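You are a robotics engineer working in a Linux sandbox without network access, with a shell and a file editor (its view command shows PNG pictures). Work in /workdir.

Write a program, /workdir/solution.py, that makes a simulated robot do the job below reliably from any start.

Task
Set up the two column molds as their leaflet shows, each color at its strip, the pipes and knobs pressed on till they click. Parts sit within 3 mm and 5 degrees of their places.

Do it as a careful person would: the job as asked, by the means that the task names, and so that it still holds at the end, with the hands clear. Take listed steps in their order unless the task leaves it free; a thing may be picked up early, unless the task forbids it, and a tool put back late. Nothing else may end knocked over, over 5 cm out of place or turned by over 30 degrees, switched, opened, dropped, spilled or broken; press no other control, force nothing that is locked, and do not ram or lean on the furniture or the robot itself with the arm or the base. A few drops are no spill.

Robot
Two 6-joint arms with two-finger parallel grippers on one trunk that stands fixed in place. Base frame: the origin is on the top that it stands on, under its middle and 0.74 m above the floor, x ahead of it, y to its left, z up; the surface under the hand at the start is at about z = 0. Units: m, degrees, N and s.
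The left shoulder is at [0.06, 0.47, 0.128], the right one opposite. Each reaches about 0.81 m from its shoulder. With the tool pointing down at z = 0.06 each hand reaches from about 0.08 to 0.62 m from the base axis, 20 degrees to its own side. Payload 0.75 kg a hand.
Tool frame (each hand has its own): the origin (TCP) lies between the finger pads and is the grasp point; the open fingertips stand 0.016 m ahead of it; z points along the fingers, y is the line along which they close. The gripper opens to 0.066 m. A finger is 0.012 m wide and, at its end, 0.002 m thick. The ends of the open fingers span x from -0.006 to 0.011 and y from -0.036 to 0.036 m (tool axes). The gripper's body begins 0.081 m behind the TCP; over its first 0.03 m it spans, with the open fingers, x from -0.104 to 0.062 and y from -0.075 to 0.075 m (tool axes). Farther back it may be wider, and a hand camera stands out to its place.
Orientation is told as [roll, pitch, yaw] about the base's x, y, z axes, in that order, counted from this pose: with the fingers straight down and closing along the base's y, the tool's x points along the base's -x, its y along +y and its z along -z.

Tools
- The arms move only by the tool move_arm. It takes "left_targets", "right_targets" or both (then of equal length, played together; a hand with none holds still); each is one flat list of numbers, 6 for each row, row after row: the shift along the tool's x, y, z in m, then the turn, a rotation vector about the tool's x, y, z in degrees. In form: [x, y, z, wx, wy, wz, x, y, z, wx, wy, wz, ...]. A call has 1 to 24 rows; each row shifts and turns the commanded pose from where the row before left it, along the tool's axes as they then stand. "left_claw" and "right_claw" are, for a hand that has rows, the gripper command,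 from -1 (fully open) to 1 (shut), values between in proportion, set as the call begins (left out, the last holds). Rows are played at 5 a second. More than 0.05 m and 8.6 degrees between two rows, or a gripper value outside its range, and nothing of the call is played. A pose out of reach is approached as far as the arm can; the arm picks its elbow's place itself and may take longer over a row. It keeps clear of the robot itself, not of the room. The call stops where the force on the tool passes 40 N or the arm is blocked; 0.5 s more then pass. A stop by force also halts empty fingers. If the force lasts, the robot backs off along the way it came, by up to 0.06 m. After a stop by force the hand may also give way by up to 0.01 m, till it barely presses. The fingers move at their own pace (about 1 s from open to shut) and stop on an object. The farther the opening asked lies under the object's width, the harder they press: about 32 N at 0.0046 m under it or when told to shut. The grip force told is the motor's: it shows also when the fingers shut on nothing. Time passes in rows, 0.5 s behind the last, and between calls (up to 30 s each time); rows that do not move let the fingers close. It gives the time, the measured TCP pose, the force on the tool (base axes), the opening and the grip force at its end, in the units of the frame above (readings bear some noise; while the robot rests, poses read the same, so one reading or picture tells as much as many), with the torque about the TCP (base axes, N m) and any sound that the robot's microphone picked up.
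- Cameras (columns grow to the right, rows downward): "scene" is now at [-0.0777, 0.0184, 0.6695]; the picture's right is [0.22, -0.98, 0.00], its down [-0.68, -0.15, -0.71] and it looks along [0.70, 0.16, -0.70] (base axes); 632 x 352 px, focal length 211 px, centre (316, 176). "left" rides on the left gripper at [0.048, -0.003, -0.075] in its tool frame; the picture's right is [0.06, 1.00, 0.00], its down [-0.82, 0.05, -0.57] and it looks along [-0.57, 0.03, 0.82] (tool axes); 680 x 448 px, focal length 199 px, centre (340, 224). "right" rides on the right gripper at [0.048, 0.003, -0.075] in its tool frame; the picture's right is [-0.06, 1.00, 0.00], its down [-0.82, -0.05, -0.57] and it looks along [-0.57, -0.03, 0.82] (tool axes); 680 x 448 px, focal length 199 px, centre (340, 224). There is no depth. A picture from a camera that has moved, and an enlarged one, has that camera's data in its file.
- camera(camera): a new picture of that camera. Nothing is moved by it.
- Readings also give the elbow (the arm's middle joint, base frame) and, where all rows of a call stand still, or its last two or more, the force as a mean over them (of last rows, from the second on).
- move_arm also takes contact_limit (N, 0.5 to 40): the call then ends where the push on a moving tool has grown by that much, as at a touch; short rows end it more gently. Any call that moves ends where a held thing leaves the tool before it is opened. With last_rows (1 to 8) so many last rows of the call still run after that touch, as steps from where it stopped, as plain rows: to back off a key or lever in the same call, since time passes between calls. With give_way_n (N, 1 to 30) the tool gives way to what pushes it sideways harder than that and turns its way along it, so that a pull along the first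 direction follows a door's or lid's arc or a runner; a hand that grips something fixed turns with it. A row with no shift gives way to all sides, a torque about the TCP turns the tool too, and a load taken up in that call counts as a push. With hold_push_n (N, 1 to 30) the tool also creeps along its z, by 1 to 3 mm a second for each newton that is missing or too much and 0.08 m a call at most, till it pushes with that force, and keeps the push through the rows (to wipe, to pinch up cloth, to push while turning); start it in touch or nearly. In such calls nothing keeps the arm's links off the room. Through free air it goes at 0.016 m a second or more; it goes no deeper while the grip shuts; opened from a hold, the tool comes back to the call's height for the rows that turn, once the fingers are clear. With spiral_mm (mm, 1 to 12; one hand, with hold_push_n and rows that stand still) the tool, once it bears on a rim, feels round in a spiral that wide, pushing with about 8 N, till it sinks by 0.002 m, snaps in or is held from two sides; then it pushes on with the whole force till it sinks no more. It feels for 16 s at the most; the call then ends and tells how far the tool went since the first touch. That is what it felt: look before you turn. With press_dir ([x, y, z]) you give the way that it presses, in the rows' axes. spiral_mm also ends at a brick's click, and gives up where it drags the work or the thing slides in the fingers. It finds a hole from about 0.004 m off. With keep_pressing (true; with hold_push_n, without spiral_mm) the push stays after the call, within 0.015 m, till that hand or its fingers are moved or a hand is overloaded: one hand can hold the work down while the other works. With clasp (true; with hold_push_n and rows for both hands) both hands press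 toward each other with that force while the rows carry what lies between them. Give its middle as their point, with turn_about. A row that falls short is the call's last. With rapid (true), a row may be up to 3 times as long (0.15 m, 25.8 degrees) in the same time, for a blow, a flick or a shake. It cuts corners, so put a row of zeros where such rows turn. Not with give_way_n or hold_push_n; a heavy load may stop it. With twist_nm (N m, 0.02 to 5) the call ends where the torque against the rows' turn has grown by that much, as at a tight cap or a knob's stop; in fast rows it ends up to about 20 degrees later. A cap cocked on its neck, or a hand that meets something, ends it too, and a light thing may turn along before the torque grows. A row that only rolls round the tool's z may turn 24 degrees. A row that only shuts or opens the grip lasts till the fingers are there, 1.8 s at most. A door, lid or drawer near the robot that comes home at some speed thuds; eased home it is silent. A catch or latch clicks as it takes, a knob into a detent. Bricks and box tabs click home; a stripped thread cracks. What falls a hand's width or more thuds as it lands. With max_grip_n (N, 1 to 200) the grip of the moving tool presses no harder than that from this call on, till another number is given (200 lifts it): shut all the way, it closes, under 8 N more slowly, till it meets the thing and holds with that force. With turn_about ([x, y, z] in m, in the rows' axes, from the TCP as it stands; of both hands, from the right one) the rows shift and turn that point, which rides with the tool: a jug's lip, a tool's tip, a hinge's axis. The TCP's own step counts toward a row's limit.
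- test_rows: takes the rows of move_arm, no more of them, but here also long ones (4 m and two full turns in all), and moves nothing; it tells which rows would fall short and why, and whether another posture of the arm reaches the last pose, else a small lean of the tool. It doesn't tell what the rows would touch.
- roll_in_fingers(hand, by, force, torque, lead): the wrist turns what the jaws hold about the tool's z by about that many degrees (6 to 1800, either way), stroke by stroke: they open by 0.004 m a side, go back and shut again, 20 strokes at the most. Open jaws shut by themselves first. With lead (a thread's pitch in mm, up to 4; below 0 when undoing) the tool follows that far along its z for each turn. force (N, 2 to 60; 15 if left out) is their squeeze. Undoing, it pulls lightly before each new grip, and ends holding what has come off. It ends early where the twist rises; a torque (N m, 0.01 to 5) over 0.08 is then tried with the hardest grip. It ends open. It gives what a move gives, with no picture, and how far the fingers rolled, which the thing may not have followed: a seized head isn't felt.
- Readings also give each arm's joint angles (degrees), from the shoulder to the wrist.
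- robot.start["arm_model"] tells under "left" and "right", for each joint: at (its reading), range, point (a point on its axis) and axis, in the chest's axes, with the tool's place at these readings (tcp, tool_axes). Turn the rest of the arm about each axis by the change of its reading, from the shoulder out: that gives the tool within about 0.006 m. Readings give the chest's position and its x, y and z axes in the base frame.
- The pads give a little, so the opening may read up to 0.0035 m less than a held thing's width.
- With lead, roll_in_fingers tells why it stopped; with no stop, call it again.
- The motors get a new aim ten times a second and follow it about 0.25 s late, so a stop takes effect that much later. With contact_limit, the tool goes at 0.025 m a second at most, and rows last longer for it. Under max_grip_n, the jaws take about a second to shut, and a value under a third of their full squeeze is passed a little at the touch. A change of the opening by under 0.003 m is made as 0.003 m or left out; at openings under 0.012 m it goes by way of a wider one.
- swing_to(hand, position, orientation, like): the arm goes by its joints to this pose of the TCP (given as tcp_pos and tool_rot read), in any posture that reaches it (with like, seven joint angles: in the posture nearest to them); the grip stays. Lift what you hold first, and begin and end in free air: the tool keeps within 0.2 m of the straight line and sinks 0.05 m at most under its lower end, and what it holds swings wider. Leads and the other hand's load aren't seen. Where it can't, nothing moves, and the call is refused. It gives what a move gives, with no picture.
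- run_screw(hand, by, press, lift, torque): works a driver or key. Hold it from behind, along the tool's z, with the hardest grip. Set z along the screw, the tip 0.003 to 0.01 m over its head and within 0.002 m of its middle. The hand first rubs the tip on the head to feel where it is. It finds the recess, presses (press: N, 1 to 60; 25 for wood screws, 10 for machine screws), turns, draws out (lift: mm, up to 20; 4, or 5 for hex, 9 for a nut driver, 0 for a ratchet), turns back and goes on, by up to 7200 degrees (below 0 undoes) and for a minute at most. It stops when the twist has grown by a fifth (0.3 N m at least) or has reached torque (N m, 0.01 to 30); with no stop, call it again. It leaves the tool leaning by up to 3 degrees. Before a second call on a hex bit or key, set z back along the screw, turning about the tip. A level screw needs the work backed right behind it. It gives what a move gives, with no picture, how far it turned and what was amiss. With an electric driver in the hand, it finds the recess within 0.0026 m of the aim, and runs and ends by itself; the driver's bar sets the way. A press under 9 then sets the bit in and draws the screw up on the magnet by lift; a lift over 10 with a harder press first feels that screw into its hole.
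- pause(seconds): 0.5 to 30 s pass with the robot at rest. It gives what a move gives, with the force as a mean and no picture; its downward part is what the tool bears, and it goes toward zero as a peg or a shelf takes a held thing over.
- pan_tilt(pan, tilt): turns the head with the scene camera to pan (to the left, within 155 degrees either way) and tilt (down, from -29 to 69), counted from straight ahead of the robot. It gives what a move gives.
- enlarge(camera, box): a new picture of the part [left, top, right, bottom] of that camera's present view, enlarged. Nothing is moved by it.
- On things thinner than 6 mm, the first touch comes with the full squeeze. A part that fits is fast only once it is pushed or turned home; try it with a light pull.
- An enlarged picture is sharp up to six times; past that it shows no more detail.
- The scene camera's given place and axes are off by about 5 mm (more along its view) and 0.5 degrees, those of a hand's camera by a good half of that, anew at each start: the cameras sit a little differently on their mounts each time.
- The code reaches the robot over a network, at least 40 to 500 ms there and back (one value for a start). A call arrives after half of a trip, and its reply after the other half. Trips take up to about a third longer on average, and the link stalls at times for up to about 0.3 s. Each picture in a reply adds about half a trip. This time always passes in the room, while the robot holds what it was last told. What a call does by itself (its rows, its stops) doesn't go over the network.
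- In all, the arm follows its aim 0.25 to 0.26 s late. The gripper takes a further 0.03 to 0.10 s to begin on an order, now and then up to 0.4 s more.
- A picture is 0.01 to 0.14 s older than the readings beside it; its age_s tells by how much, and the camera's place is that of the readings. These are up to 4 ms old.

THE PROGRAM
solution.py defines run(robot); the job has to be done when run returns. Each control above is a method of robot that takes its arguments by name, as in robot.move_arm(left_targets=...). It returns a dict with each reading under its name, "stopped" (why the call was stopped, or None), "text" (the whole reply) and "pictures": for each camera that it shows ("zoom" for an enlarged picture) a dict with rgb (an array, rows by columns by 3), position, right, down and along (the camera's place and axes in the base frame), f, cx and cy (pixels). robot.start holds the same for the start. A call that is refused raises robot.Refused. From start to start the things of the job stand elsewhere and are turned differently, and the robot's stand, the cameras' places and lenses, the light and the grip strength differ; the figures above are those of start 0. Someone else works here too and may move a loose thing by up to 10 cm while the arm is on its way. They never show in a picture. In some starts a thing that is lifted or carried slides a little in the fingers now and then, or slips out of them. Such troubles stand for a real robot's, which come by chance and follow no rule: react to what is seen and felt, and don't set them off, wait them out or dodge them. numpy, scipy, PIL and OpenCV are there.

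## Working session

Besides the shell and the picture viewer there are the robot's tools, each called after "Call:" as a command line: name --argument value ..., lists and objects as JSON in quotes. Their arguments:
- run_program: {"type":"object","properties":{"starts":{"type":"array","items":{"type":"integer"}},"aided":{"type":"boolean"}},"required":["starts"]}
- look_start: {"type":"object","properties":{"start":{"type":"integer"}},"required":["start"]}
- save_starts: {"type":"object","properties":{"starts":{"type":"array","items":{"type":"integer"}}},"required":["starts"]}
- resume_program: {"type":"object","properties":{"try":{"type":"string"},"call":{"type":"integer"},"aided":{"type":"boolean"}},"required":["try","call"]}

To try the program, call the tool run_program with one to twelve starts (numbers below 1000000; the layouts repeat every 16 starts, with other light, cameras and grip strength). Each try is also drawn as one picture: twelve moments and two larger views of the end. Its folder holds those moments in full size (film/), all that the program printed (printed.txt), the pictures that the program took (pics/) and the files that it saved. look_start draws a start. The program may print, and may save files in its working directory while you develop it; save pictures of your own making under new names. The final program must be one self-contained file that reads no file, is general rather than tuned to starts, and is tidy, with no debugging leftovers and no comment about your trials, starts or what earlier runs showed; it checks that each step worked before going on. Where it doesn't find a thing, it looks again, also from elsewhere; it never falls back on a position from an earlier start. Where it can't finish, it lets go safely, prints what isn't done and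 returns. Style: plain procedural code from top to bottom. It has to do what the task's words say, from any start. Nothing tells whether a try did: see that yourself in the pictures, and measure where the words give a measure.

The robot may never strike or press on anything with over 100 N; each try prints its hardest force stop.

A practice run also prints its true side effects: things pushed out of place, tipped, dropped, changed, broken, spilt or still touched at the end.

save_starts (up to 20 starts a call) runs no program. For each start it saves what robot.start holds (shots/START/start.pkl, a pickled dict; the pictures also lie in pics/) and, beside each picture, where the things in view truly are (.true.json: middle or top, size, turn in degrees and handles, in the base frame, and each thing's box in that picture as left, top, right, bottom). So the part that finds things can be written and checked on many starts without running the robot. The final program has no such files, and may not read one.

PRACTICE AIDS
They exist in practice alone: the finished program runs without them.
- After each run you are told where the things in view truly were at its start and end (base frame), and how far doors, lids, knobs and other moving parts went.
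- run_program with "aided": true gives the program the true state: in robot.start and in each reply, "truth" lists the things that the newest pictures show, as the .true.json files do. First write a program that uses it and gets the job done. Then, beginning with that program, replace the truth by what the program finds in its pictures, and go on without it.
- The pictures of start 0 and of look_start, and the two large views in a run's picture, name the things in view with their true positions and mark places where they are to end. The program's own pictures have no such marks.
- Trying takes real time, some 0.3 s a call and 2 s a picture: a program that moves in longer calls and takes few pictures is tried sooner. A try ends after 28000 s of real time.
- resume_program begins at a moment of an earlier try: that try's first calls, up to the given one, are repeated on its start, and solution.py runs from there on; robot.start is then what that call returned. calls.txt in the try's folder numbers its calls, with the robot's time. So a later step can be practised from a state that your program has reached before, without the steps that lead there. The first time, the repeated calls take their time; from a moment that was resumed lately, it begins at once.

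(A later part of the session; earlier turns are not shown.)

```bash
cd /workdir && cat src/p3*.py src/p4*.py
```

```text
# ---------------------------------------------------------------- shapes


def new_body(kind, T, colour=None, opening=0.0):
    return Record(kind=kind, T=T, colour=colour, opening=opening, placed=False, fell=False, delivered=False, doubtful=False, refuted=[])


def line(start, end, step):
    """Points along a straight edge, each followed by the edge's direction."""
    start, end = np.array(start, float), np.array(end, float)
    count = int(np.clip(length(end - start) / step, 2, 100))
    return np.c_[start + np.outer((np.arange(count) + 0.5) / count, end - start), np.tile(unit(end - start), (count, 1))]


def ring(radius, z, step, y=0.0):
    a = np.linspace(0, 2 * np.pi, int(np.clip(2 * np.pi * radius / step, 16, 160)), endpoint=False)
    return np.c_[radius * np.cos(a), y + radius * np.sin(a), z + 0 * a, -np.sin(a), np.cos(a), 0 * a]


def rectangle(x0, x1, y0, y1, z, step):
    corners = [(x0, y0, z), (x1, y0, z), (x1, y1, z), (x0, y1, z)]
    return np.vstack([line(corners[i - 1], corners[i], step) for i in range(4)])


def flanks(radius, z0, z1, eye, step):
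    """The two sides of a cylinder as seen from eye."""
    distance = length(eye[:2])
    if distance < 1.05 * radius:
        return np.zeros((0, 6))
    angles = np.arctan2(eye[1], eye[0]) + np.array([1, -1]) * np.arccos(radius / distance)
    return np.vstack([line([x, y, z0], [x, y, z1], step) for x, y in radius * np.c_[np.cos(angles), np.sin(angles)]])


def rounded_end(radius, top, rounding, eye, step):
    """The outline of a cylinder's rounded upper edge as seen from eye."""
    edge = ring(radius - rounding, top - rounding, step)
    outward, sight = unit(edge[:, :3] * [1, 1, 0]), unit(eye - edge[:, :3])
    normal = unit(outward * sight[:, 2:] - UP * (outward * sight).sum(1, keepdims=True))
    edge[:, :3] += rounding * normal
    return edge[(normal[:, 2] > 0) & (sight[:, 2] > 0)]


def box_corners(low, high):
    return np.array(list(product(*zip(low, high))))


def on_both_fingers(points, opening):
    return [(points + [0, opening / 2, 0]) * [1, side, 1] for side in (-1, 1)]


def outline(body, eye, step):
    """The edges of a body that may show from eye, in the body's frame."""
    if body.kind == "stand":
        edges = [rectangle(-STAND_HALF_WIDTH, STAND_HALF_WIDTH, -STAND_HALF_LENGTH, STAND_HALF_LENGTH, z, step)
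                 for z in (STAND_HEIGHT, PLINTH_HEIGHT)]
        for y in (-SEAT_OFFSET, SEAT_OFFSET):
            edges.append(rectangle(STRIP_NEAR, STRIP_FAR, y - STRIP_HALF_LENGTH, y + STRIP_HALF_LENGTH, STAND_HEIGHT, step))
            if not any(part.placed and world.seats.get(part.seat) == y for part in world.parts):
                edges.append(ring(RECESS_RADIUS, STAND_HEIGHT, step, y))
    elif body.kind == "cup":
        edges = [ring(CUP_RADIUS, CUP_HEIGHT, step), ring(CUP_BORE, CUP_HEIGHT - CUP_CHAMFER, step), ring(CUP_RADIUS, 0, step),
                 flanks(CUP_RADIUS, 0, CUP_HEIGHT, eye, step)]
    elif body.kind == "pipe":
        edges = [flanks(PIPE_RADIUS, 0, PIPE_LENGTH, eye, step)]
        for z, outward in ((0, -1), (PIPE_LENGTH, 1)):
            rim = ring(PIPE_RADIUS, z - outward * PIPE_CHAMFER, step)
            facing = (eye[2] - z) * outward > 0
            edges += [rim, ring(PIPE_BORE, z, step)] if facing else [rim[rim[:, :2] @ eye[:2] > PIPE_RADIUS**2]]
    elif body.kind == "screen":
        bare = PIPE_LENGTH if body.placed else 0.014
        edges = [flanks(ROD_RADIUS, bare, ROD_LENGTH - ROD_TAPER, eye, step * (1 if body.placed else 2)), ring(ROD_TIP_RADIUS, ROD_LENGTH, step / 2)]
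        if not body.placed:
            edges.append(ring(DISC_RADIUS, 0, step))
            edges[-1][(edges[-1][:, :2] @ eye[:2] < DISC_RADIUS**2) == (eye[2] > 0), 2] = DISC_HEIGHT
    elif body.kind == "bar":
        edges = [rectangle(-BAR_HALF_WIDTH, BAR_HALF_WIDTH, -BAR_HALF_LENGTH, BAR_HALF_LENGTH, z, step) for z in (LUG_HEIGHT, BAR_HEIGHT)]
        for y in (-SEAT_OFFSET, SEAT_OFFSET):
            edges.append(ring(HOLE_RADIUS, BAR_HEIGHT * (eye[2] > 0), step / 2, y))
            if lean(body.T) > 45 * DEG:
                edges.append(rectangle(-LUG_HALF_WIDTH, LUG_HALF_WIDTH, y - LUG_HALF_LENGTH, y + LUG_HALF_LENGTH, 0, step))
    elif body.kind == "knob":
        edges = [ring(KNOB_RADIUS, 0, step), ring(ROD_RADIUS, 0, step), flanks(KNOB_RADIUS, 0, KNOB_HEIGHT - KNOB_ROUNDING, eye, step),
                 rounded_end(KNOB_RADIUS, KNOB_HEIGHT, KNOB_ROUNDING, eye, step)]
    else:
        edges = [line(corner[a], corner[a] + share * (corner[b] - corner[a]), step)
                 for corner in on_both_fingers(FINGER, body.opening) for a, b, share in ((0, 1, 1), (0, 4, 0.7), (3, 7, 0.55))]
    return np.vstack(edges)


@lru_cache(maxsize=64)
def opaque_parts(kind, opening):
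    """What of a body blocks the view: convex solids as planes, and tubes as (bore, radius, foot, top)."""
    spare = box_corners([-0.001, 0, 0], [0.001, 0.001, 0.001])
    solids, tubes = {
        "stand": ([box_corners([-STAND_HALF_WIDTH, -STAND_HALF_LENGTH, 0], [STAND_HALF_WIDTH, STAND_HALF_LENGTH, STAND_HEIGHT])], []),
        "cup": ([], [(CUP_BORE, CUP_RADIUS, 0, CUP_HEIGHT - CUP_CHAMFER / 2), (0, CUP_RADIUS, 0, CUP_FLOOR)]),
        "pipe": ([], []),
        "screen": ([], [(0, DISC_RADIUS, 0, DISC_HEIGHT), (0, ROD_RADIUS, 0, ROD_LENGTH - ROD_TAPER)]),
        "bar": ([box_corners([-BAR_HALF_WIDTH, -BAR_HALF_LENGTH, LUG_HEIGHT], [BAR_HALF_WIDTH, BAR_HALF_LENGTH, BAR_HEIGHT])], []),
        "knob": ([], [(0, KNOB_RADIUS, 0, KNOB_HEIGHT - KNOB_ROUNDING)]),
        "fingers": ([*on_both_fingers((FINGER[:, None] + spare).reshape(-1, 3), opening),
                     *on_both_fingers(box_corners(*FINGER_CARRIAGE), opening), box_corners(*FINGER_RAIL)], []),
    }[kind]
    return [np.unique(ConvexHull(corners).equations.round(6), axis=0) for corners in solids], tubes


def cylinder_span(starts, ways, radius):
    """From where to where rays run inside an endless cylinder about z."""
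    a, b = (ways[:, :2] ** 2).sum(1) + 1e-12, (starts[:, :2] * ways[:, :2]).sum(1)
    half = np.sqrt(np.maximum(b * b - a * ((starts[:, :2] ** 2).sum(1) - radius**2), 0))
    return (-b - half) / a, (-b + half) / a


def hidden(points, eye, bodies):
    """Which points lie behind one of the bodies."""
    blocked, skin = np.zeros(len(points), bool), 0.00025
    for body in bodies:
        starts = carry(inverse(body.T), points)
        ways = carry(inverse(body.T), eye) - starts + 1e-9
        solids, tubes = opaque_parts(body.kind, round(body.opening, 4))
        for planes in solids:
            rate = ways @ planes[:, :3].T
            at = -(planes[:, 3] + skin + starts @ planes[:, :3].T) / rate
            blocked |= np.where(rate < 0, at, 0).max(1, initial=0) < np.where(rate > 0, at, 1).min(1, initial=1)
        for bore, radius, foot, top in tubes:
            ends = np.sort([(foot + skin - starts[:, 2]) / ways[:, 2], (top - skin - starts[:, 2]) / ways[:, 2]], 0)
            enter, leave = cylinder_span(starts, ways, radius - skin)
            enter, leave = np.maximum(np.maximum(enter, ends[0]), 0), np.minimum(np.minimum(leave, ends[1]), 1)
            bore_enter, bore_leave = cylinder_span(starts, ways, bore + skin if bore else 0)
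            blocked |= (leave > enter) & ~((bore_enter <= enter) & (bore_leave >= leave))
    return blocked


# ---------------------------------------------------------------- pictures and edge fitting


def camera_pose(picture):
    u, _, vt = np.linalg.svd(np.c_[picture["right"], picture["down"], picture["along"]])
    return pose(picture["position"], u @ vt)


def new_view(picture, T):
    """A picture as lightness, yellowness and redness, with its camera."""
    red, green, blue = np.moveaxis(np.log(picture["rgb"].astype(np.float32) + 10), 2, 0)
    return Record(T=T, f=picture["f"], centre=np.array([picture["cx"], picture["cy"]]), size=np.array(red.shape[::-1]),
                  tones=np.dstack([(red + green + blue) / 3, (red + green) / 2 - blue, red - green]), blurred={}, riders=[]
                  , rgb=picture["rgb"]  #D
                  )


def project(view, points):
    seen = (np.asarray(points) - view.T[:3, 3]) @ view.T[:3, :3]
    return view.centre + view.f * seen[..., :2] / np.maximum(seen[..., 2:], 1e-4)


def in_frame(view, pixels):
    return np.all((pixels > 2) & (pixels < view.size - 2), -1)


def blurred(view, sigma):
    if sigma not in view.blurred:
        view.blurred[sigma] = cv2.GaussianBlur(view.tones, (0, 0), sigma)
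    return view.blurred[sigma]


def blockers(view, bodies):
    """The bodies together with those that ride with the view's camera."""
    return list(bodies) + [Record(**{**vars(body), "T": view.T @ T}) for body, T in view.riders
                           if not any(body is other for other in bodies)]


def visible_edges(view, body, bodies):
    """Edge points of a body that show in the view: in the body's frame, as pixels, and their normals there."""
    eye = carry(inverse(body.T), view.T[:3, 3])
    edges = outline(body, eye, 4 * length(eye) / view.f)
    points = carry(body.T, edges[:, :3])
    pixels = project(view, points)
    shown = in_frame(view, pixels) & (points[:, 2] > -0.002)
    if body.kind != "fingers":
        shown[shown] = ~hidden(points[shown], view.T[:3, 3], blockers(view, bodies))
    along = unit(project(view, points + 1e-4 * edges[:, 3:] @ body.T[:3, :3].T) - pixels)
    return edges[shown, :3], pixels[shown], along[shown, ::-1] * [1, -1]


def nearest_edges(view, pixels, normals, sigma):
    """How far along each normal the likeliest edge of the picture lies, and how clear it is."""
    blur, reach = 0.7 if sigma < 3 else 1.2, int(2.5 * sigma + 2)
    offsets = np.arange(-reach, reach + 0.1, 0.5)
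    grid = (pixels[:, None] + offsets[:, None] * normals[:, None] - 0.5).astype(np.float32)
    tones = cv2.remap(blurred(view, blur), grid[..., 0], grid[..., 1], cv2.INTER_LINEAR, borderMode=cv2.BORDER_REPLICATE)
    slope = length((tones[:, 2:] - tones[:, :-2]) * [1, 1.3, 1.3]) * (blur + 0.7) * 2.5
    before, at, after = slope[:, :-2], slope[:, 1:-1], slope[:, 2:]
    score = ((at >= after) & (at > before)) * at / (at + 0.25) * np.exp(-0.5 * (offsets[2:-2] / sigma) ** 2)
    best, found = (np.arange(len(score)), score.argmax(1)), score.max(1) > 0
    fine = 0.25 * (before - after)[best] / np.minimum((before - 2 * at + after)[best], -1e-9)
    return (offsets[2:-2][best[1]] + fine) * found, np.clip((at[best] - 0.04) / 0.15, 0, 1) * found


def loose(thing, turn, shift, axes=np.eye(3)):
    """Lets a body or camera move in a fit, by about these angles and distances along the axes."""
    frame = np.kron(np.eye(2), axes)
    spread = np.r_[np.broadcast_to(turn, 3), np.broadcast_to(shift, 3)]
    return Record(thing=thing, start=thing.T, weight=frame @ np.diag(1 / spread**2) @ frame.T)


def fit(views, bodies, free, others=(), sigmas=(4, 2.5, 1.5, 1, 1)):
    """Moves the free things until the bodies' edges lie on those of the pictures.

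    Each body is told how many of its edge points showed and what share of them found an edge.
    Returns the information matrix of the free things' twists.
    """
    slots = {id(entry.thing): slice(6 * i, 6 * i + 6) for i, entry in enumerate(free)}
    for sigma in sigmas:
        matches = []
        for view in views:
            for body in bodies:
                points, pixels, normals = visible_edges(view, body, [*bodies, *others])
                if len(points) >= 5:
                    offsets, clarity = nearest_edges(view, pixels, normals, sigma)
                    matches.append(Record(view=view, body=body, points=points, normals=normals, clarity=clarity,
                                          pixels=pixels + offsets[:, None] * normals))
        for tolerance in sigma * np.array([1, 0.6, 0.4]):
            A, b = np.zeros((6 * len(free), 6 * len(free))), np.zeros(6 * len(free))
            for entry in free:
                slot = slots[id(entry.thing)]
                A[slot, slot] += entry.weight
                b[slot] -= entry.weight @ twist_between(entry.start, entry.thing.T)
            for match in matches:
                view, points = match.view, carry(match.body.T, match.points)
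                match.misses = ((match.pixels - project(view, points)) * match.normals).sum(1)
                seen = carry(inverse(view.T), points)
                match.near = np.abs(match.misses) < np.clip(0.0006 * view.f / seen[:, 2], 1, 2)
                gain = np.c_[match.normals, -(match.normals * seen[:, :2]).sum(1) / seen[:, 2]]
                gain = gain * (view.f / seen[:, 2:]) @ view.T[:3, :3].T
                J = np.zeros((len(points), len(b)))
                for thing, sign in ((match.body, 1), (view, -1)):
                    if id(thing) in slots:
                        J[:, slots[id(thing)]] = sign * np.c_[np.cross(points - thing.T[:3, 3], gain), gain]
                weights = match.clarity / (1 + (match.misses / tolerance) ** 2) / sigma**2
                A += J.T @ (J * weights[:, None])
                b += J.T @ (weights * match.misses)
            step = np.linalg.solve(A, b)
            for entry in free:
                entry.thing.T = nudged(entry.thing.T, step[slots[id(entry.thing)]])
    for body in bodies:
        hits = [match.near & (match.clarity > 0.15) for match in matches if match.body is body]
        body.shown = sum(map(len, hits))
        body.support = np.concatenate(hits).mean() if hits else 0.0
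    return A


def gradient_moments(view):
    if not hasattr(view, "moments"):
        dx, dy = (cv2.Sobel(blurred(view, 1.0), -1, *order) / 8 for order in ((1, 0), (0, 1)))
        view.moments = [moment.sum(2) for moment in (dx * dx, dx * dy, dy * dy)]
    return view.moments


def edge_likeness(xx, xy, yy, a, b):
    """From 0 to 1, how much these gradient moments look like an edge with the normal (a, b)."""
    return (a * a * xx + 2 * a * b * xy + b * b * yy) ** 2 / ((xx + yy + 0.0002) * (xx + yy + 1e-6))


def edge_scores(view, body, poses, others=()):
    """For each of many poses near the body's own, about how many of its edge points would lie on an edge."""
    points, _, normals = visible_edges(view, body, [body, *others])
    moments = sample(view, np.dstack(gradient_moments(view)), carry(poses, points))
    return edge_likeness(*np.moveaxis(moments, -1, 0), *normals.T).sum(-1)


def best_shift(view, bodies, reach, others=()):
    """The shift in pixels that best lays the bodies' edges on the picture's, and how well it does."""
    moments = [np.pad(moment, reach) for moment in gradient_moments(view)]
    total, count = np.zeros((2 * reach + 1, 2 * reach + 1), np.float32), 20
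    for body in bodies:
        _, pixels, normals = visible_edges(view, body, [*bodies, *others])
        count += len(pixels)
        for (u, v), normal in zip(pixels.astype(int), normals):
            total += edge_likeness(*(moment[v:v + len(total), u:u + len(total)] for moment in moments), *normal)
    _, best, _, place = cv2.minMaxLoc(cv2.GaussianBlur(total, (0, 0), 1))
    return (np.array(place) - reach) * (best > 0), best / count


def turn_view_onto(view, bodies, turn, shift, others):
    """Turns a camera that may be off by about this angle and distance so that the bodies' edges come close to the picture's."""
    start, trials = view.T, []
    sight = bodies[0].T[:3, 3] - start[:3, 3]
    reach = min(int((3 * turn + 2 * shift / length(sight)) * view.f) + 1, 60)
    for roll in np.linspace(-2.5 * turn, 2.5 * turn, 9) if turn > DEG else [0]:
        view.T = nudged(start, np.r_[roll * unit(sight), 0, 0, 0])
        pixels, score = best_shift(view, bodies, reach, others)
        ray = np.r_[(project(view, bodies[0].T[:3, 3]) - view.centre) / view.f, 1]
        swing = np.cross(unit(ray + np.r_[pixels / view.f, 0]), unit(ray))
        trials.append((score, nudged(view.T, np.r_[view.T[:3, :3] @ swing, 0, 0, 0])))
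    view.T = max(trials, key=lambda trial: trial[0])[1]


# ---------------------------------------------------------------- finding things


@lru_cache(maxsize=None)
def surface(kind):
    """Points on the outside of a body."""
    def rings(radius, heights):
        return np.vstack([ring(radius, z, 0.012)[:, :3] for z in heights])

    def slab(half_width, half_length, heights):
        return np.vstack([rectangle(-half_width, half_width, -half_length, half_length, z, 0.008)[:, :3] for z in heights])

    return {
        "stand": slab(STAND_HALF_WIDTH, STAND_HALF_LENGTH, (0, STAND_HEIGHT)),
        "cup": rings(CUP_RADIUS, (0, CUP_HEIGHT)),
        "pipe": rings(PIPE_RADIUS, np.linspace(0, PIPE_LENGTH, 5)),
        "screen": np.vstack([rings(DISC_RADIUS, (0, DISC_HEIGHT)), rings(ROD_RADIUS, np.linspace(0.02, ROD_LENGTH, 9))[::4]]),
        "bar": slab(BAR_HALF_WIDTH, BAR_HALF_LENGTH, (0, BAR_HEIGHT)),
        "knob": rings(KNOB_RADIUS, (0, KNOB_HEIGHT)),
    }[kind]


def height_of(kind):
    return surface(kind)[:, 2].max()


def middle_of(body):
    return carry(body.T, height_of(body.kind) / 2 * UP)


def tipped(kind, degrees):
    """The pose of a part on the table that is tipped this far, with its middle over the origin."""
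    R = spin(1, degrees * DEG)
    middle = middle_of(new_body(kind, pose(R=R)))
    return pose([-middle[0], -middle[1], -(surface(kind) @ R.T)[:, 2].min()], R)


def rest_poses(kind):
    """The ways a part can rest on the table, the usual one first."""
    tips = {"stand": [0], "cup": [0, 180, 90], "pipe": [90, 0], "screen": [0, 97], "bar": [0, 180, 90, 270], "knob": [0, 90, 180]}
    return [tipped(kind, degrees) for degrees in tips[kind]]


def is_on_edge(kind, T):
    return kind == "bar" and abs(T[2, 0]) > 0.8


def flipped(kind, T):
    """The pose of a part that lies in the same place with its top and foot exchanged."""
    return T @ pose((height_of(kind) + LUG_HEIGHT * is_on_edge(kind, T)) * UP, spin(0, np.pi))


def looks_same_turned(kind, T):
    return kind not in ("stand", "bar") and abs(T[2, 2]) > 0.9


def colour_marks(kind, colour):
    """Groups of points of a body, each with the colour that shows there."""
    points = surface(kind)
    if kind == "stand":
        strips = [[(STRIP_NEAR + STRIP_FAR) / 2, side * SEAT_OFFSET + y, STAND_HEIGHT] for side in (-1, 1) for y in (-0.013, 0, 0.013)]
        return [("dark", points[points[:, 0] > -0.03][::3] * [0.85, 0.93, 1]), ("strip", np.array(strips))]
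    if kind == "screen":
        return [(colour, np.vstack([ring(DISC_RADIUS - 0.002, 0.002, 1)[:, :3], ring(0.004, 0.006, 1)[::2, :3]]))]
    middle = points.mean(0)
    return [(colour, middle + (points - middle) * ([0.6, 0.95, 0.6] if kind == "bar" else [0.85, 0.85, 0.93]))]


def colour_centre(body, T):
    return carry(T, colour_marks(body.kind, body.colour)[0][1].mean(0))


def ramp(values, start, full):
    return np.clip((values - start) / (full - start), 0, 1)


def on_table(view, pixels, z=0.0):
    """Where the rays through these pixels meet a level plane."""
    rays = np.concatenate([(pixels - view.centre) / view.f, np.ones(pixels.shape[:-1] + (1,))], -1) @ view.T[:3, :3].T
    return view.T[:3, 3] + rays * ((z - view.T[2, 3]) / np.minimum(rays[..., 2], -1e-3))[..., None]


def pixel_grid(view):
    return np.moveaxis(np.indices(view.size[::-1])[::-1], 0, -1) + 0.5


def colour_maps(view):
    """For each colour of the kit, how much each pixel has it, judged against the table's wood."""
    if not hasattr(view, "colours"):
        tones = blurred(view, 0.7)
        places = on_table(view, pixel_grid(view)[::4, ::4])
        near = (places[..., 0] > 0) & (places[..., 0] < 0.55) & (np.abs(places[..., 1] - 0.1) < 0.45)
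        samples = tones[::4, ::4][near] if near.sum() > 300 else tones[::4, ::4].reshape(-1, 3)
        samples = samples[samples[:, 0] > np.percentile(samples[:, 0], 90) - 0.6]
        wood = np.median(samples[samples[:, 1] > np.percentile(samples[:, 1], 80) - 0.12], 0)
        light, yellow, red = np.moveaxis(tones - wood, 2, 0)
        view.colours = {
            "blue": ramp(yellow, -0.4, -0.55) * ramp(red, -0.15, -0.28),
            "pink": ramp(red, 0.12, 0.24) * ramp(yellow, 0.1, -0.02),
            "grey": ramp(yellow, -0.07, -0.13) * ramp(yellow, -0.6, -0.45) * ramp(red, 0.04, -0.01) * ramp(light, -0.75, -0.5),
            "tan": ramp(yellow, 0.05, 0.12) * ramp(yellow, 0.55, 0.4) * ramp(red, 0.3, 0.22),
            "dark": ramp(light, -0.4, -0.65) * ramp(yellow, -0.08, -0.16),
            "wood": ramp(np.abs(yellow), 0.16, 0.1) * ramp(np.abs(red), 0.13, 0.08) * ramp(light, -0.8, -0.6),
        }
        view.colours["strip"] = np.maximum(view.colours["blue"], view.colours["pink"])
    return view.colours


def sample(view, image, points):
    """The image's values where these points show; zero outside of it."""
    pixels = project(view, points)
    u, v = np.moveaxis(np.clip(pixels, 0, view.size - 1).astype(int), -1, 0)
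    values = image[v, u]
    values[~in_frame(view, pixels)] = 0
    return values


def colour_score(view, kind, colour, T, unclaimed=1):
    """How well the picture has a body's colours if the body is at these poses."""
    scores = [sample(view, colour_maps(view)[name] * unclaimed, carry(T, points)).mean(-1) for name, points in colour_marks(kind, colour)]
    return np.prod(scores, 0) ** (1 / len(scores))


def silhouettes(view, bodies, margin):
    """The pixels that the bodies cover, and those within margin pixels of them."""
    mask = np.zeros(view.size[::-1], np.uint8)
    for body in bodies:
        points = surface(body.kind)
        pieces = [points[points[:, 2] < 0.01], points[points[:, 2] > 0.01]] if body.kind == "screen" else [points]
        for piece in pieces:
            pixels = np.clip(project(view, carry(body.T, piece)), -3000, 3000)
            cv2.fillConvexPoly(mask, cv2.convexHull(pixels.astype(np.int32)), 1)
    return cv2.dilate(mask, cv2.getStructuringElement(cv2.MORPH_ELLIPSE, (2 * margin + 1,) * 2)) > 0


def before_backdrop(points):
    """How far points lie in front of the leaflets, which lean back."""
    return np.interp(points[..., 1], GRID_Y, world.backdrop) + points[..., 2] * LEAFLET_SLOPE - points[..., 0]


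def guesses(view, kind, colour, known):
    """Likely poses of a part on the table by its colours, the best first."""
    places = TABLE[(TABLE[..., 0] > 0.02) & (np.abs(TABLE[..., 1] - 0.1) < 0.48) & (before_backdrop(TABLE) > 0.008)]
    places = places[distance_to(places + 0.01 * UP, known) > 0.006]
    beyond = before_backdrop(on_table(view, pixel_grid(view))) < 0
    unclaimed = np.where(silhouettes(view, known, 1) | beyond, 0.4, 1).astype(np.float32)
    name, marks = colour_marks(kind, colour)[0]
    nearby = cv2.dilate(cv2.blur(colour_maps(view)[name] * unclaimed, (3, 3)), np.ones((5, 5)))
    found = []
    for rank, rest in enumerate(rest_poses(kind)):
        turns = [0] if looks_same_turned(kind, rest) else np.arange(0, 360 if kind == "stand" else 180, 6) * DEG
        ranked = []
        for turn in turns:
            T = pose(R=spin(2, turn)) @ rest
            probes = carry(T, marks[::len(marks) // 7])
            likely = places[sample(view, nearby, places + probes.mean(0)) > 0.35]
            likely = likely[sample(view, nearby, likely[:, None] + probes).mean(1) > 0.45]
            poses = shifted(T, likely)
            ranked += zip(colour_score(view, kind, colour, poses, unclaimed) - 0.2 * (rank > 0), likely, poses)
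        kept = []
        for score, place, T in sorted(ranked, key=lambda entry: -entry[0]):
            if score < 0.25 or len(kept) == 3:
                break
            if all(length(place - other) > 0.03 for other in kept):
                kept.append(place)
                found.append((score, T))
    return [T for _, T in sorted(found, key=lambda entry: -entry[0])]


def holes_agree(view, body, others):
    """From 0 to 1, how well the picture has dark holes where a bar or knob should show them, and only there."""
    sight = unit(carry(inverse(body.T), view.T[:3, 3]))
    if body.kind not in ("bar", "knob") or abs(sight[2]) < 0.3:
        return 0.7
    holes, beside = ((-SEAT_OFFSET, SEAT_OFFSET), 0.01) if body.kind == "bar" else ((0,), 0.007)
    face = height_of(body.kind) * (sight[2] > 0)
    spots = carry(body.T, [[[0, y + side * beside, face] for side in (0, -1, 1)] for y in holes])
    light = sample(view, blurred(view, 0.7)[..., 0], spots[~hidden(spots[:, 0], view.T[:3, 3], others)])
    darkness = ramp(light @ [1, -0.5, -0.5], -0.1, -0.5).mean() if len(light) else 0.7
    return 1 - darkness if body.kind == "knob" and face else darkness


def level_grid(reach, step):
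    """Level shifts by up to reach either way."""
    x, y = np.meshgrid(*[np.linspace(-reach, reach, 2 * int(min(reach / step, 20)) + 3)] * 2)
    return np.c_[x.ravel(), y.ravel(), np.zeros(x.size)]


def fit_on_table(view, body, others, reach, swing=0.0, give=1e-5):
    """Fits a body that rests within reach of its pose and is turned by up to swing. Returns the merit of that fit.

    give is how far the camera's height may be off.
    """
    start, pivot = body.T, colour_centre(body, body.T)
    shifts = level_grid(reach, 1.5 * length(pivot - view.T[:3, 3]) / view.f)
    trials = []
    for turn in [0] if looks_same_turned(body.kind, start) else np.arange(-swing, swing + 0.001, 3 * DEG):
        body.T = pose(pivot, spin(2, turn)) @ shifted(start, -pivot)
        scores = edge_scores(view, body, shifted(body.T, shifts), others)
        trials.append((scores.max(), shifted(body.T, shifts[scores.argmax()])))
    body.T = max(trials, key=lambda trial: trial[0])[1]
    fit([view], [body], [loose(body, [2 * give, 2 * give, 10 * DEG], [0.01, 0.01, give])], others)
    merit = body.support * min(1.0, colour_score(view, body.kind, body.colour, body.T) / 0.7) * min(1.0, body.shown / 25)
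    return merit * (0.7 + 0.3 * holes_agree(view, body, others) if body.kind in ("bar", "knob") else 1)


def map_surroundings(view, known):
    """Notes where the free table ends, at the leaflets and the wall, and what else lies on it."""
    wood = sample(view, colour_maps(view)["wood"], TABLE) > 0.5
    patches, _ = ndimage.label(ndimage.binary_opening(wood, np.ones((3, 3))))
    bare = np.isin(patches, np.flatnonzero(np.bincount(patches.ravel())[1:] > 300) + 1)
    ends = np.where(bare, TABLE[..., 0], -1).max(0)
    world.backdrop = ndimage.grey_erosion(ndimage.grey_closing(ends, 41, mode="nearest"), 5)
    world.wall = np.median(np.where(bare, TABLE[..., 1], -1).max(1)[(GRID_X > 0.25) & (GRID_X < 0.55)])
    unexplained = sample(view, ~silhouettes(view, known, int(view.f / 60)), TABLE) & (before_backdrop(TABLE) > 0.01)
    clutter = ndimage.binary_opening(~wood & unexplained, np.ones((2, 2)))
    world.clutter = ndimage.distance_transform_edt(~clutter) * GRID_STEP
```

```bash
cd /workdir; for d in runs/031* runs/032*; do echo -n "$(basename $d): "; grep -E " plan screen|no entry screen| entry screen" $d/log.txt | awk '{ if ($2=="plan") printf "[%s %s %s] ", $4,$5,$6; else if ($2=="no") printf "X "; else printf "ok " }'; echo; done
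```

```text
031_start100: [blue left -22.50] X ok [pink left 0.00] ok 
031_start101: [blue left -15.00] ok [pink left 0.00] ok 
031_start102: [blue left -22.50] ok [pink left 0.00] ok 
031_start103: [blue right 37.50] ok [pink left 0.00] ok 
031_start104: [blue left 37.50] X X ok [pink left 0.00] ok 
031_start105: [blue right -30.00] ok [pink left 0.00] ok 
031_start106: [blue left -15.00] ok [pink left 0.00] ok 
031_start107: [blue left -15.00] X ok [pink left 0.00] ok 
031_start96: [blue left -15.00] ok [pink left 0.00] ok 
031_start97: [blue left -15.00] ok [pink left 0.00] ok 
031_start98: [blue left -15.00] ok [pink left 0.00] ok 
031_start99: [blue left -15.00] ok [pink left 0.00] ok 
032_start108: [blue left -7.50] ok [pink left 7.50] ok 
032_start109: [blue left -15.00] ok [pink left 0.00] ok 
032_start110: [blue left -7.50] X ok [pink left 0.00] ok 
032_start111: [blue left -15.00] ok [pink left 0.00] ok 
032_start116: [blue left -22.50] X ok [pink left 0.00] ok 
032_start117: [blue left -15.00] ok [pink left 0.00] ok 
032_start118: 
032_start119: [blue right 0.00] [blue left -22.50] ok [pink left 0.00] ok 
032_start120: [blue left -37.50] [blue left 0.00] X ok [pink left 0.00] ok 
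032_start121: [blue right 0.00] [blue left -22.50] ok [pink left 0.00] ok 
032_start122: [blue left -15.00] ok [pink left 0.00] ok 
032_start123: [blue left -15.00] ok [pink left 0.00] ok 
```

```bash
cd /workdir && cat dev/ed.py && cat src/p*.py | grep -v '#D$' | awk 'length>125 {print length": "$0}' | sort -rn | head -90; cat src/p*.py | grep -v '#D$' | wc -l
```

```text
import glob
def sub(a,b,n=1):
    fs=[f for f in glob.glob('/workdir/src/p*.py') if a in open(f).read()]
    assert len(fs)==1,(fs,a)
    s=open(fs[0]).read(); assert n!=1 or s.count(a)==1,('many',a); open(fs[0],'w').write(s.replace(a,b))
def func(name,new):
    """replace top-level function"""
    import re
    for f in glob.glob('/workdir/src/p*.py'):
        s=open(f).read();m=re.search(r'^def %s\(.*?(?=^\n\n(?:def |@|# -)|\Z)'%name,s,re.S|re.M)
        if m:
            new=new.strip('\n')+'\n' if new.strip() else ''
            a,b=m.span()
            if not new: a-=2
            open(f,'w').write(s[:a]+new+s[b:]);return
    raise Exception(name)
149:         edges = [flanks(ROD_RADIUS, bare, ROD_LENGTH - ROD_TAPER, eye, step * (1 if body.placed else 2)), ring(ROD_TIP_RADIUS, ROD_LENGTH, step / 2)]
141:             merit = fit_on_table(view, body, known, 0.024 if body.kind == "pipe" else 0.012, swing, 0.004 if body is world.stand else 0.0005)
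138:     scores = [sample(view, colour_maps(view)[name] * unclaimed, carry(T, points)).mean(-1) for name, points in colour_marks(kind, colour)]
138:         edges = [rectangle(-BAR_HALF_WIDTH, BAR_HALF_WIDTH, -BAR_HALF_LENGTH, BAR_HALF_LENGTH, z, step) for z in (LUG_HEIGHT, BAR_HEIGHT)]
137:     """Fits of the held part, as (support, pose), from where it was after this swing in the fingers, and from the best pose near that."""
136:     screen.T = shifted(nominal, shifts[(edge_scores(view, screen, shifted(nominal, shifts), others) - length(shifts) / 0.002).argmax()])
136:     return Record(kind=kind, T=T, colour=colour, opening=opening, placed=False, fell=False, delivered=False, doubtful=False, refuted=[])
135:         strips = [[(STRIP_NEAR + STRIP_FAR) / 2, side * SEAT_OFFSET + y, STAND_HEIGHT] for side in (-1, 1) for y in (-0.013, 0, 0.013)]
135:         edges = [ring(KNOB_RADIUS, 0, step), ring(ROD_RADIUS, 0, step), flanks(KNOB_RADIUS, 0, KNOB_HEIGHT - KNOB_ROUNDING, eye, step),
135:             pieces = [np.stack([radial - radius, np.abs(local[..., 2] - height / 2) - height / 2], -1) for radius, height in cylinders]
135:             cylinders = {"cup": [(CUP_RADIUS, CUP_HEIGHT)], "pipe": [(PIPE_RADIUS, PIPE_LENGTH)], "knob": [(KNOB_RADIUS, KNOB_HEIGHT)],
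134:     spread = np.r_[np.full(6, 2.5 * DEG), np.full(3, 0.3 * DEG), 0.01, 0.01, 0.004, np.full(3, 0.3 * DEG), np.full(3, arm.lens_doubt)]
134:     cells = [np.clip(((axis - grid[0]) / GRID_STEP + 0.5).astype(int), 0, len(grid) - 1) for axis, grid in ((x, GRID_X), (y, GRID_Y))]
134:     aims = [aim_for(arm, q, q) for q in stops[1:-1]] + [aim_for(arm, q, stops[-2]) for q in (slowing, (slowing + 3 * goal) / 4, goal)]
134:         "stand": ([box_corners([-STAND_HALF_WIDTH, -STAND_HALF_LENGTH, 0], [STAND_HALF_WIDTH, STAND_HALF_LENGTH, STAND_HEIGHT])], []),
133:     for world.part in sorted((part for part in choices if part.T is not None), key=lambda part: length(part.T[:3, 3] - goal[:3, 3])):
131:         "bar": ([box_corners([-BAR_HALF_WIDTH, -BAR_HALF_LENGTH, LUG_HEIGHT], [BAR_HALF_WIDTH, BAR_HALF_LENGTH, BAR_HEIGHT])], []),
130:     tips = {"stand": [0], "cup": [0, 180, 90], "pipe": [90, 0], "screen": [0, 97], "bar": [0, 180, 90, 270], "knob": [0, 90, 180]}
130:     if not sight_stand(arm, view, parts=[(part, [1e-3, 1e-3, 0.004 * k], [0.0004 * k, 0.0004 * k, 0.0001]) for part, k in slack]):
130:     arm = Record(side=side, sign=sign, shoulder=SHOULDER * [1, -sign, 1], offsets=np.zeros(6), mounting=pose(), correction=pose(),
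130:                  sag=np.zeros(6), play=JOINT_PLAY, opening=start[side + "_grip_width"], held=None, sightings=[], lens_doubt=0.003)
129:         step = np.linalg.lstsq(np.vstack([J * weights[:, None], reluctance]), np.r_[error * weights, np.zeros(6)], rcond=None)[0]
129:         return all(np.all(clearance(arm, q[i::4], arm.opening, bodies, load=load) > needed[i::4]) for i in range(min(4, len(q))))
128:     swings, x, z = (grid.ravel() for grid in np.meshgrid(np.linspace(-12, 12, 17) * DEG, *[np.linspace(-0.009, 0.009, 19)] * 2))
128:     return HOLDS["bar on edge" if is_on_edge(kind, T) else "fallen screen" if kind == "screen" and lean(T) > 45 * DEG else kind]
128:     choices = [part for part in world.parts if part.kind == kind and not part.placed and part.colour in (colour, "grey", "tan")]
128:     """Turns a camera that may be off by about this angle and distance so that the bodies' edges come close to the picture's."""
127:     """Lowers the held part gently from entry towards final. Tells whether it went in without being held up or turned aside."""
127:     """Finds a body: tries where it was, where it was to go and the places that have its colour. Returns the merit of the find.
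127:         edges = [ring(CUP_RADIUS, CUP_HEIGHT, step), ring(CUP_BORE, CUP_HEIGHT - CUP_CHAMFER, step), ring(CUP_RADIUS, 0, step),
127:             "grey": ramp(yellow, -0.07, -0.13) * ramp(yellow, -0.6, -0.45) * ramp(red, 0.04, -0.01) * ramp(light, -0.75, -0.5),
127:                  for corner in on_both_fingers(FINGER, body.opening) for a, b, share in ((0, 1, 1), (0, 4, 0.7), (3, 7, 0.55))]
126:         entry = shifted(entry_pose(kind, colour) @ turn, spin(2, 2.4 * attempt) @ [0.0006 * max(attempt - 1, 0) ** 0.5, 0, 0])
126:         "screen": np.vstack([rings(DISC_RADIUS, (0, DISC_HEIGHT)), rings(ROD_RADIUS, np.linspace(0.02, ROD_LENGTH, 9))[::4]]),
1863
```

```bash
cd /workdir && grep -n '' src/p*.py | grep -v '#D$' | awk -F: '{l=$0; sub(/^[^:]*:[^:]*:/,"",l); if (length(l)>120 && length(l)<=125) print substr($1,5,2)":"$2":"l}'; python3 -c "import black" ; python3 -c "import pyflakes"; python3 -c "import pycodestyle"
```

```text
p2:34:    rise = np.arctan2(height, radius) + np.arccos(np.clip((upper**2 + reach**2 - FOREARM**2) / (2 * upper * reach), -1, 1))
p2:122:    """How far the joints trail their command at q: by the sag under the hand's weight, and by the play of their friction."""
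p3:14:    return np.c_[start + np.outer((np.arange(count) + 0.5) / count, end - start), np.tile(unit(end - start), (count, 1))]
p3:59:            edges.append(rectangle(STRIP_NEAR, STRIP_FAR, y - STRIP_HALF_LENGTH, y + STRIP_HALF_LENGTH, STAND_HEIGHT, step))
p3:82:                edges.append(rectangle(-LUG_HALF_WIDTH, LUG_HALF_WIDTH, y - LUG_HALF_LENGTH, y + LUG_HALF_LENGTH, 0, step))
p3:148:                  tones=np.dstack([(red + green + blue) / 3, (red + green) / 2 - blue, red - green]), blurred={}, riders=[]
p3:192:    tones = cv2.remap(blurred(view, blur), grid[..., 0], grid[..., 1], cv2.INTER_LINEAR, borderMode=cv2.BORDER_REPLICATE)
p4:13:        return np.vstack([rectangle(-half_width, half_width, -half_length, half_length, z, 0.008)[:, :3] for z in heights])
p4:205:    merit = body.support * min(1.0, colour_score(view, body.kind, body.colour, body.T) / 0.7) * min(1.0, body.shown / 25)
p5:35:    bulk = [box_points(*box) for box in (FINGER_RAIL, *HAND_BOXES)] + on_both_fingers(box_corners(*FINGER_CARRIAGE), opening)
p5:44:                   np.maximum(before_backdrop(points), z - LEAFLET_HEIGHT), world.wall - 0.01 - y, np.hypot(x, y) - 0.05], 0)
p5:218:    """For each arm, the grasps by which it can take a part from start, with their costs. Either end of a pipe will do."""
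p5:226:            ways.append(Record(kind=kind, arm=arm, hold=hold, start=T, grasps=grasps[:, possible], costs=costs[:, possible]))
p5:255:    """The poses in which a part that now has the pose T could be set down at this place, none more overturned than it is.
p5:279:    """The best move of a part to goal or, if that is awkward, to another place or side from which it can be brought on."""
p6:94:    """Checks that the stand is where it was; if not, finds it and shifts what is built on it. Tells whether it was seen."""
p6:138:    return [part for part in world.parts if not part.placed and not any(arm.held is part for arm in world.arms.values())]
p7:14:    arrived = drive(arm, [aim_for(arm, now, last) for now, last in zip(q, [arm.q, *q])], pace + 0.004, touching, **options)
p7:112:        fit([view], [part], [loose(part, np.array([1, 3, 2]) * DEG, 0.002, tool[:3, :3])], others, sigmas=(2.5, 1.5, 1, 1))Traceback (most recent call last):
  File "<string>", line 1, in <module>
    import black
ModuleNotFoundError: No module named 'black'
Traceback (most recent call last):
  File "<string>", line 1, in <module>
    import pyflakes
ModuleNotFoundError: No module named 'pyflakes'
Traceback (most recent call last):
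  File "<string>", line 1, in <module>
    import pycodestyle
ModuleNotFoundError: No module named 'pycodestyle'
```

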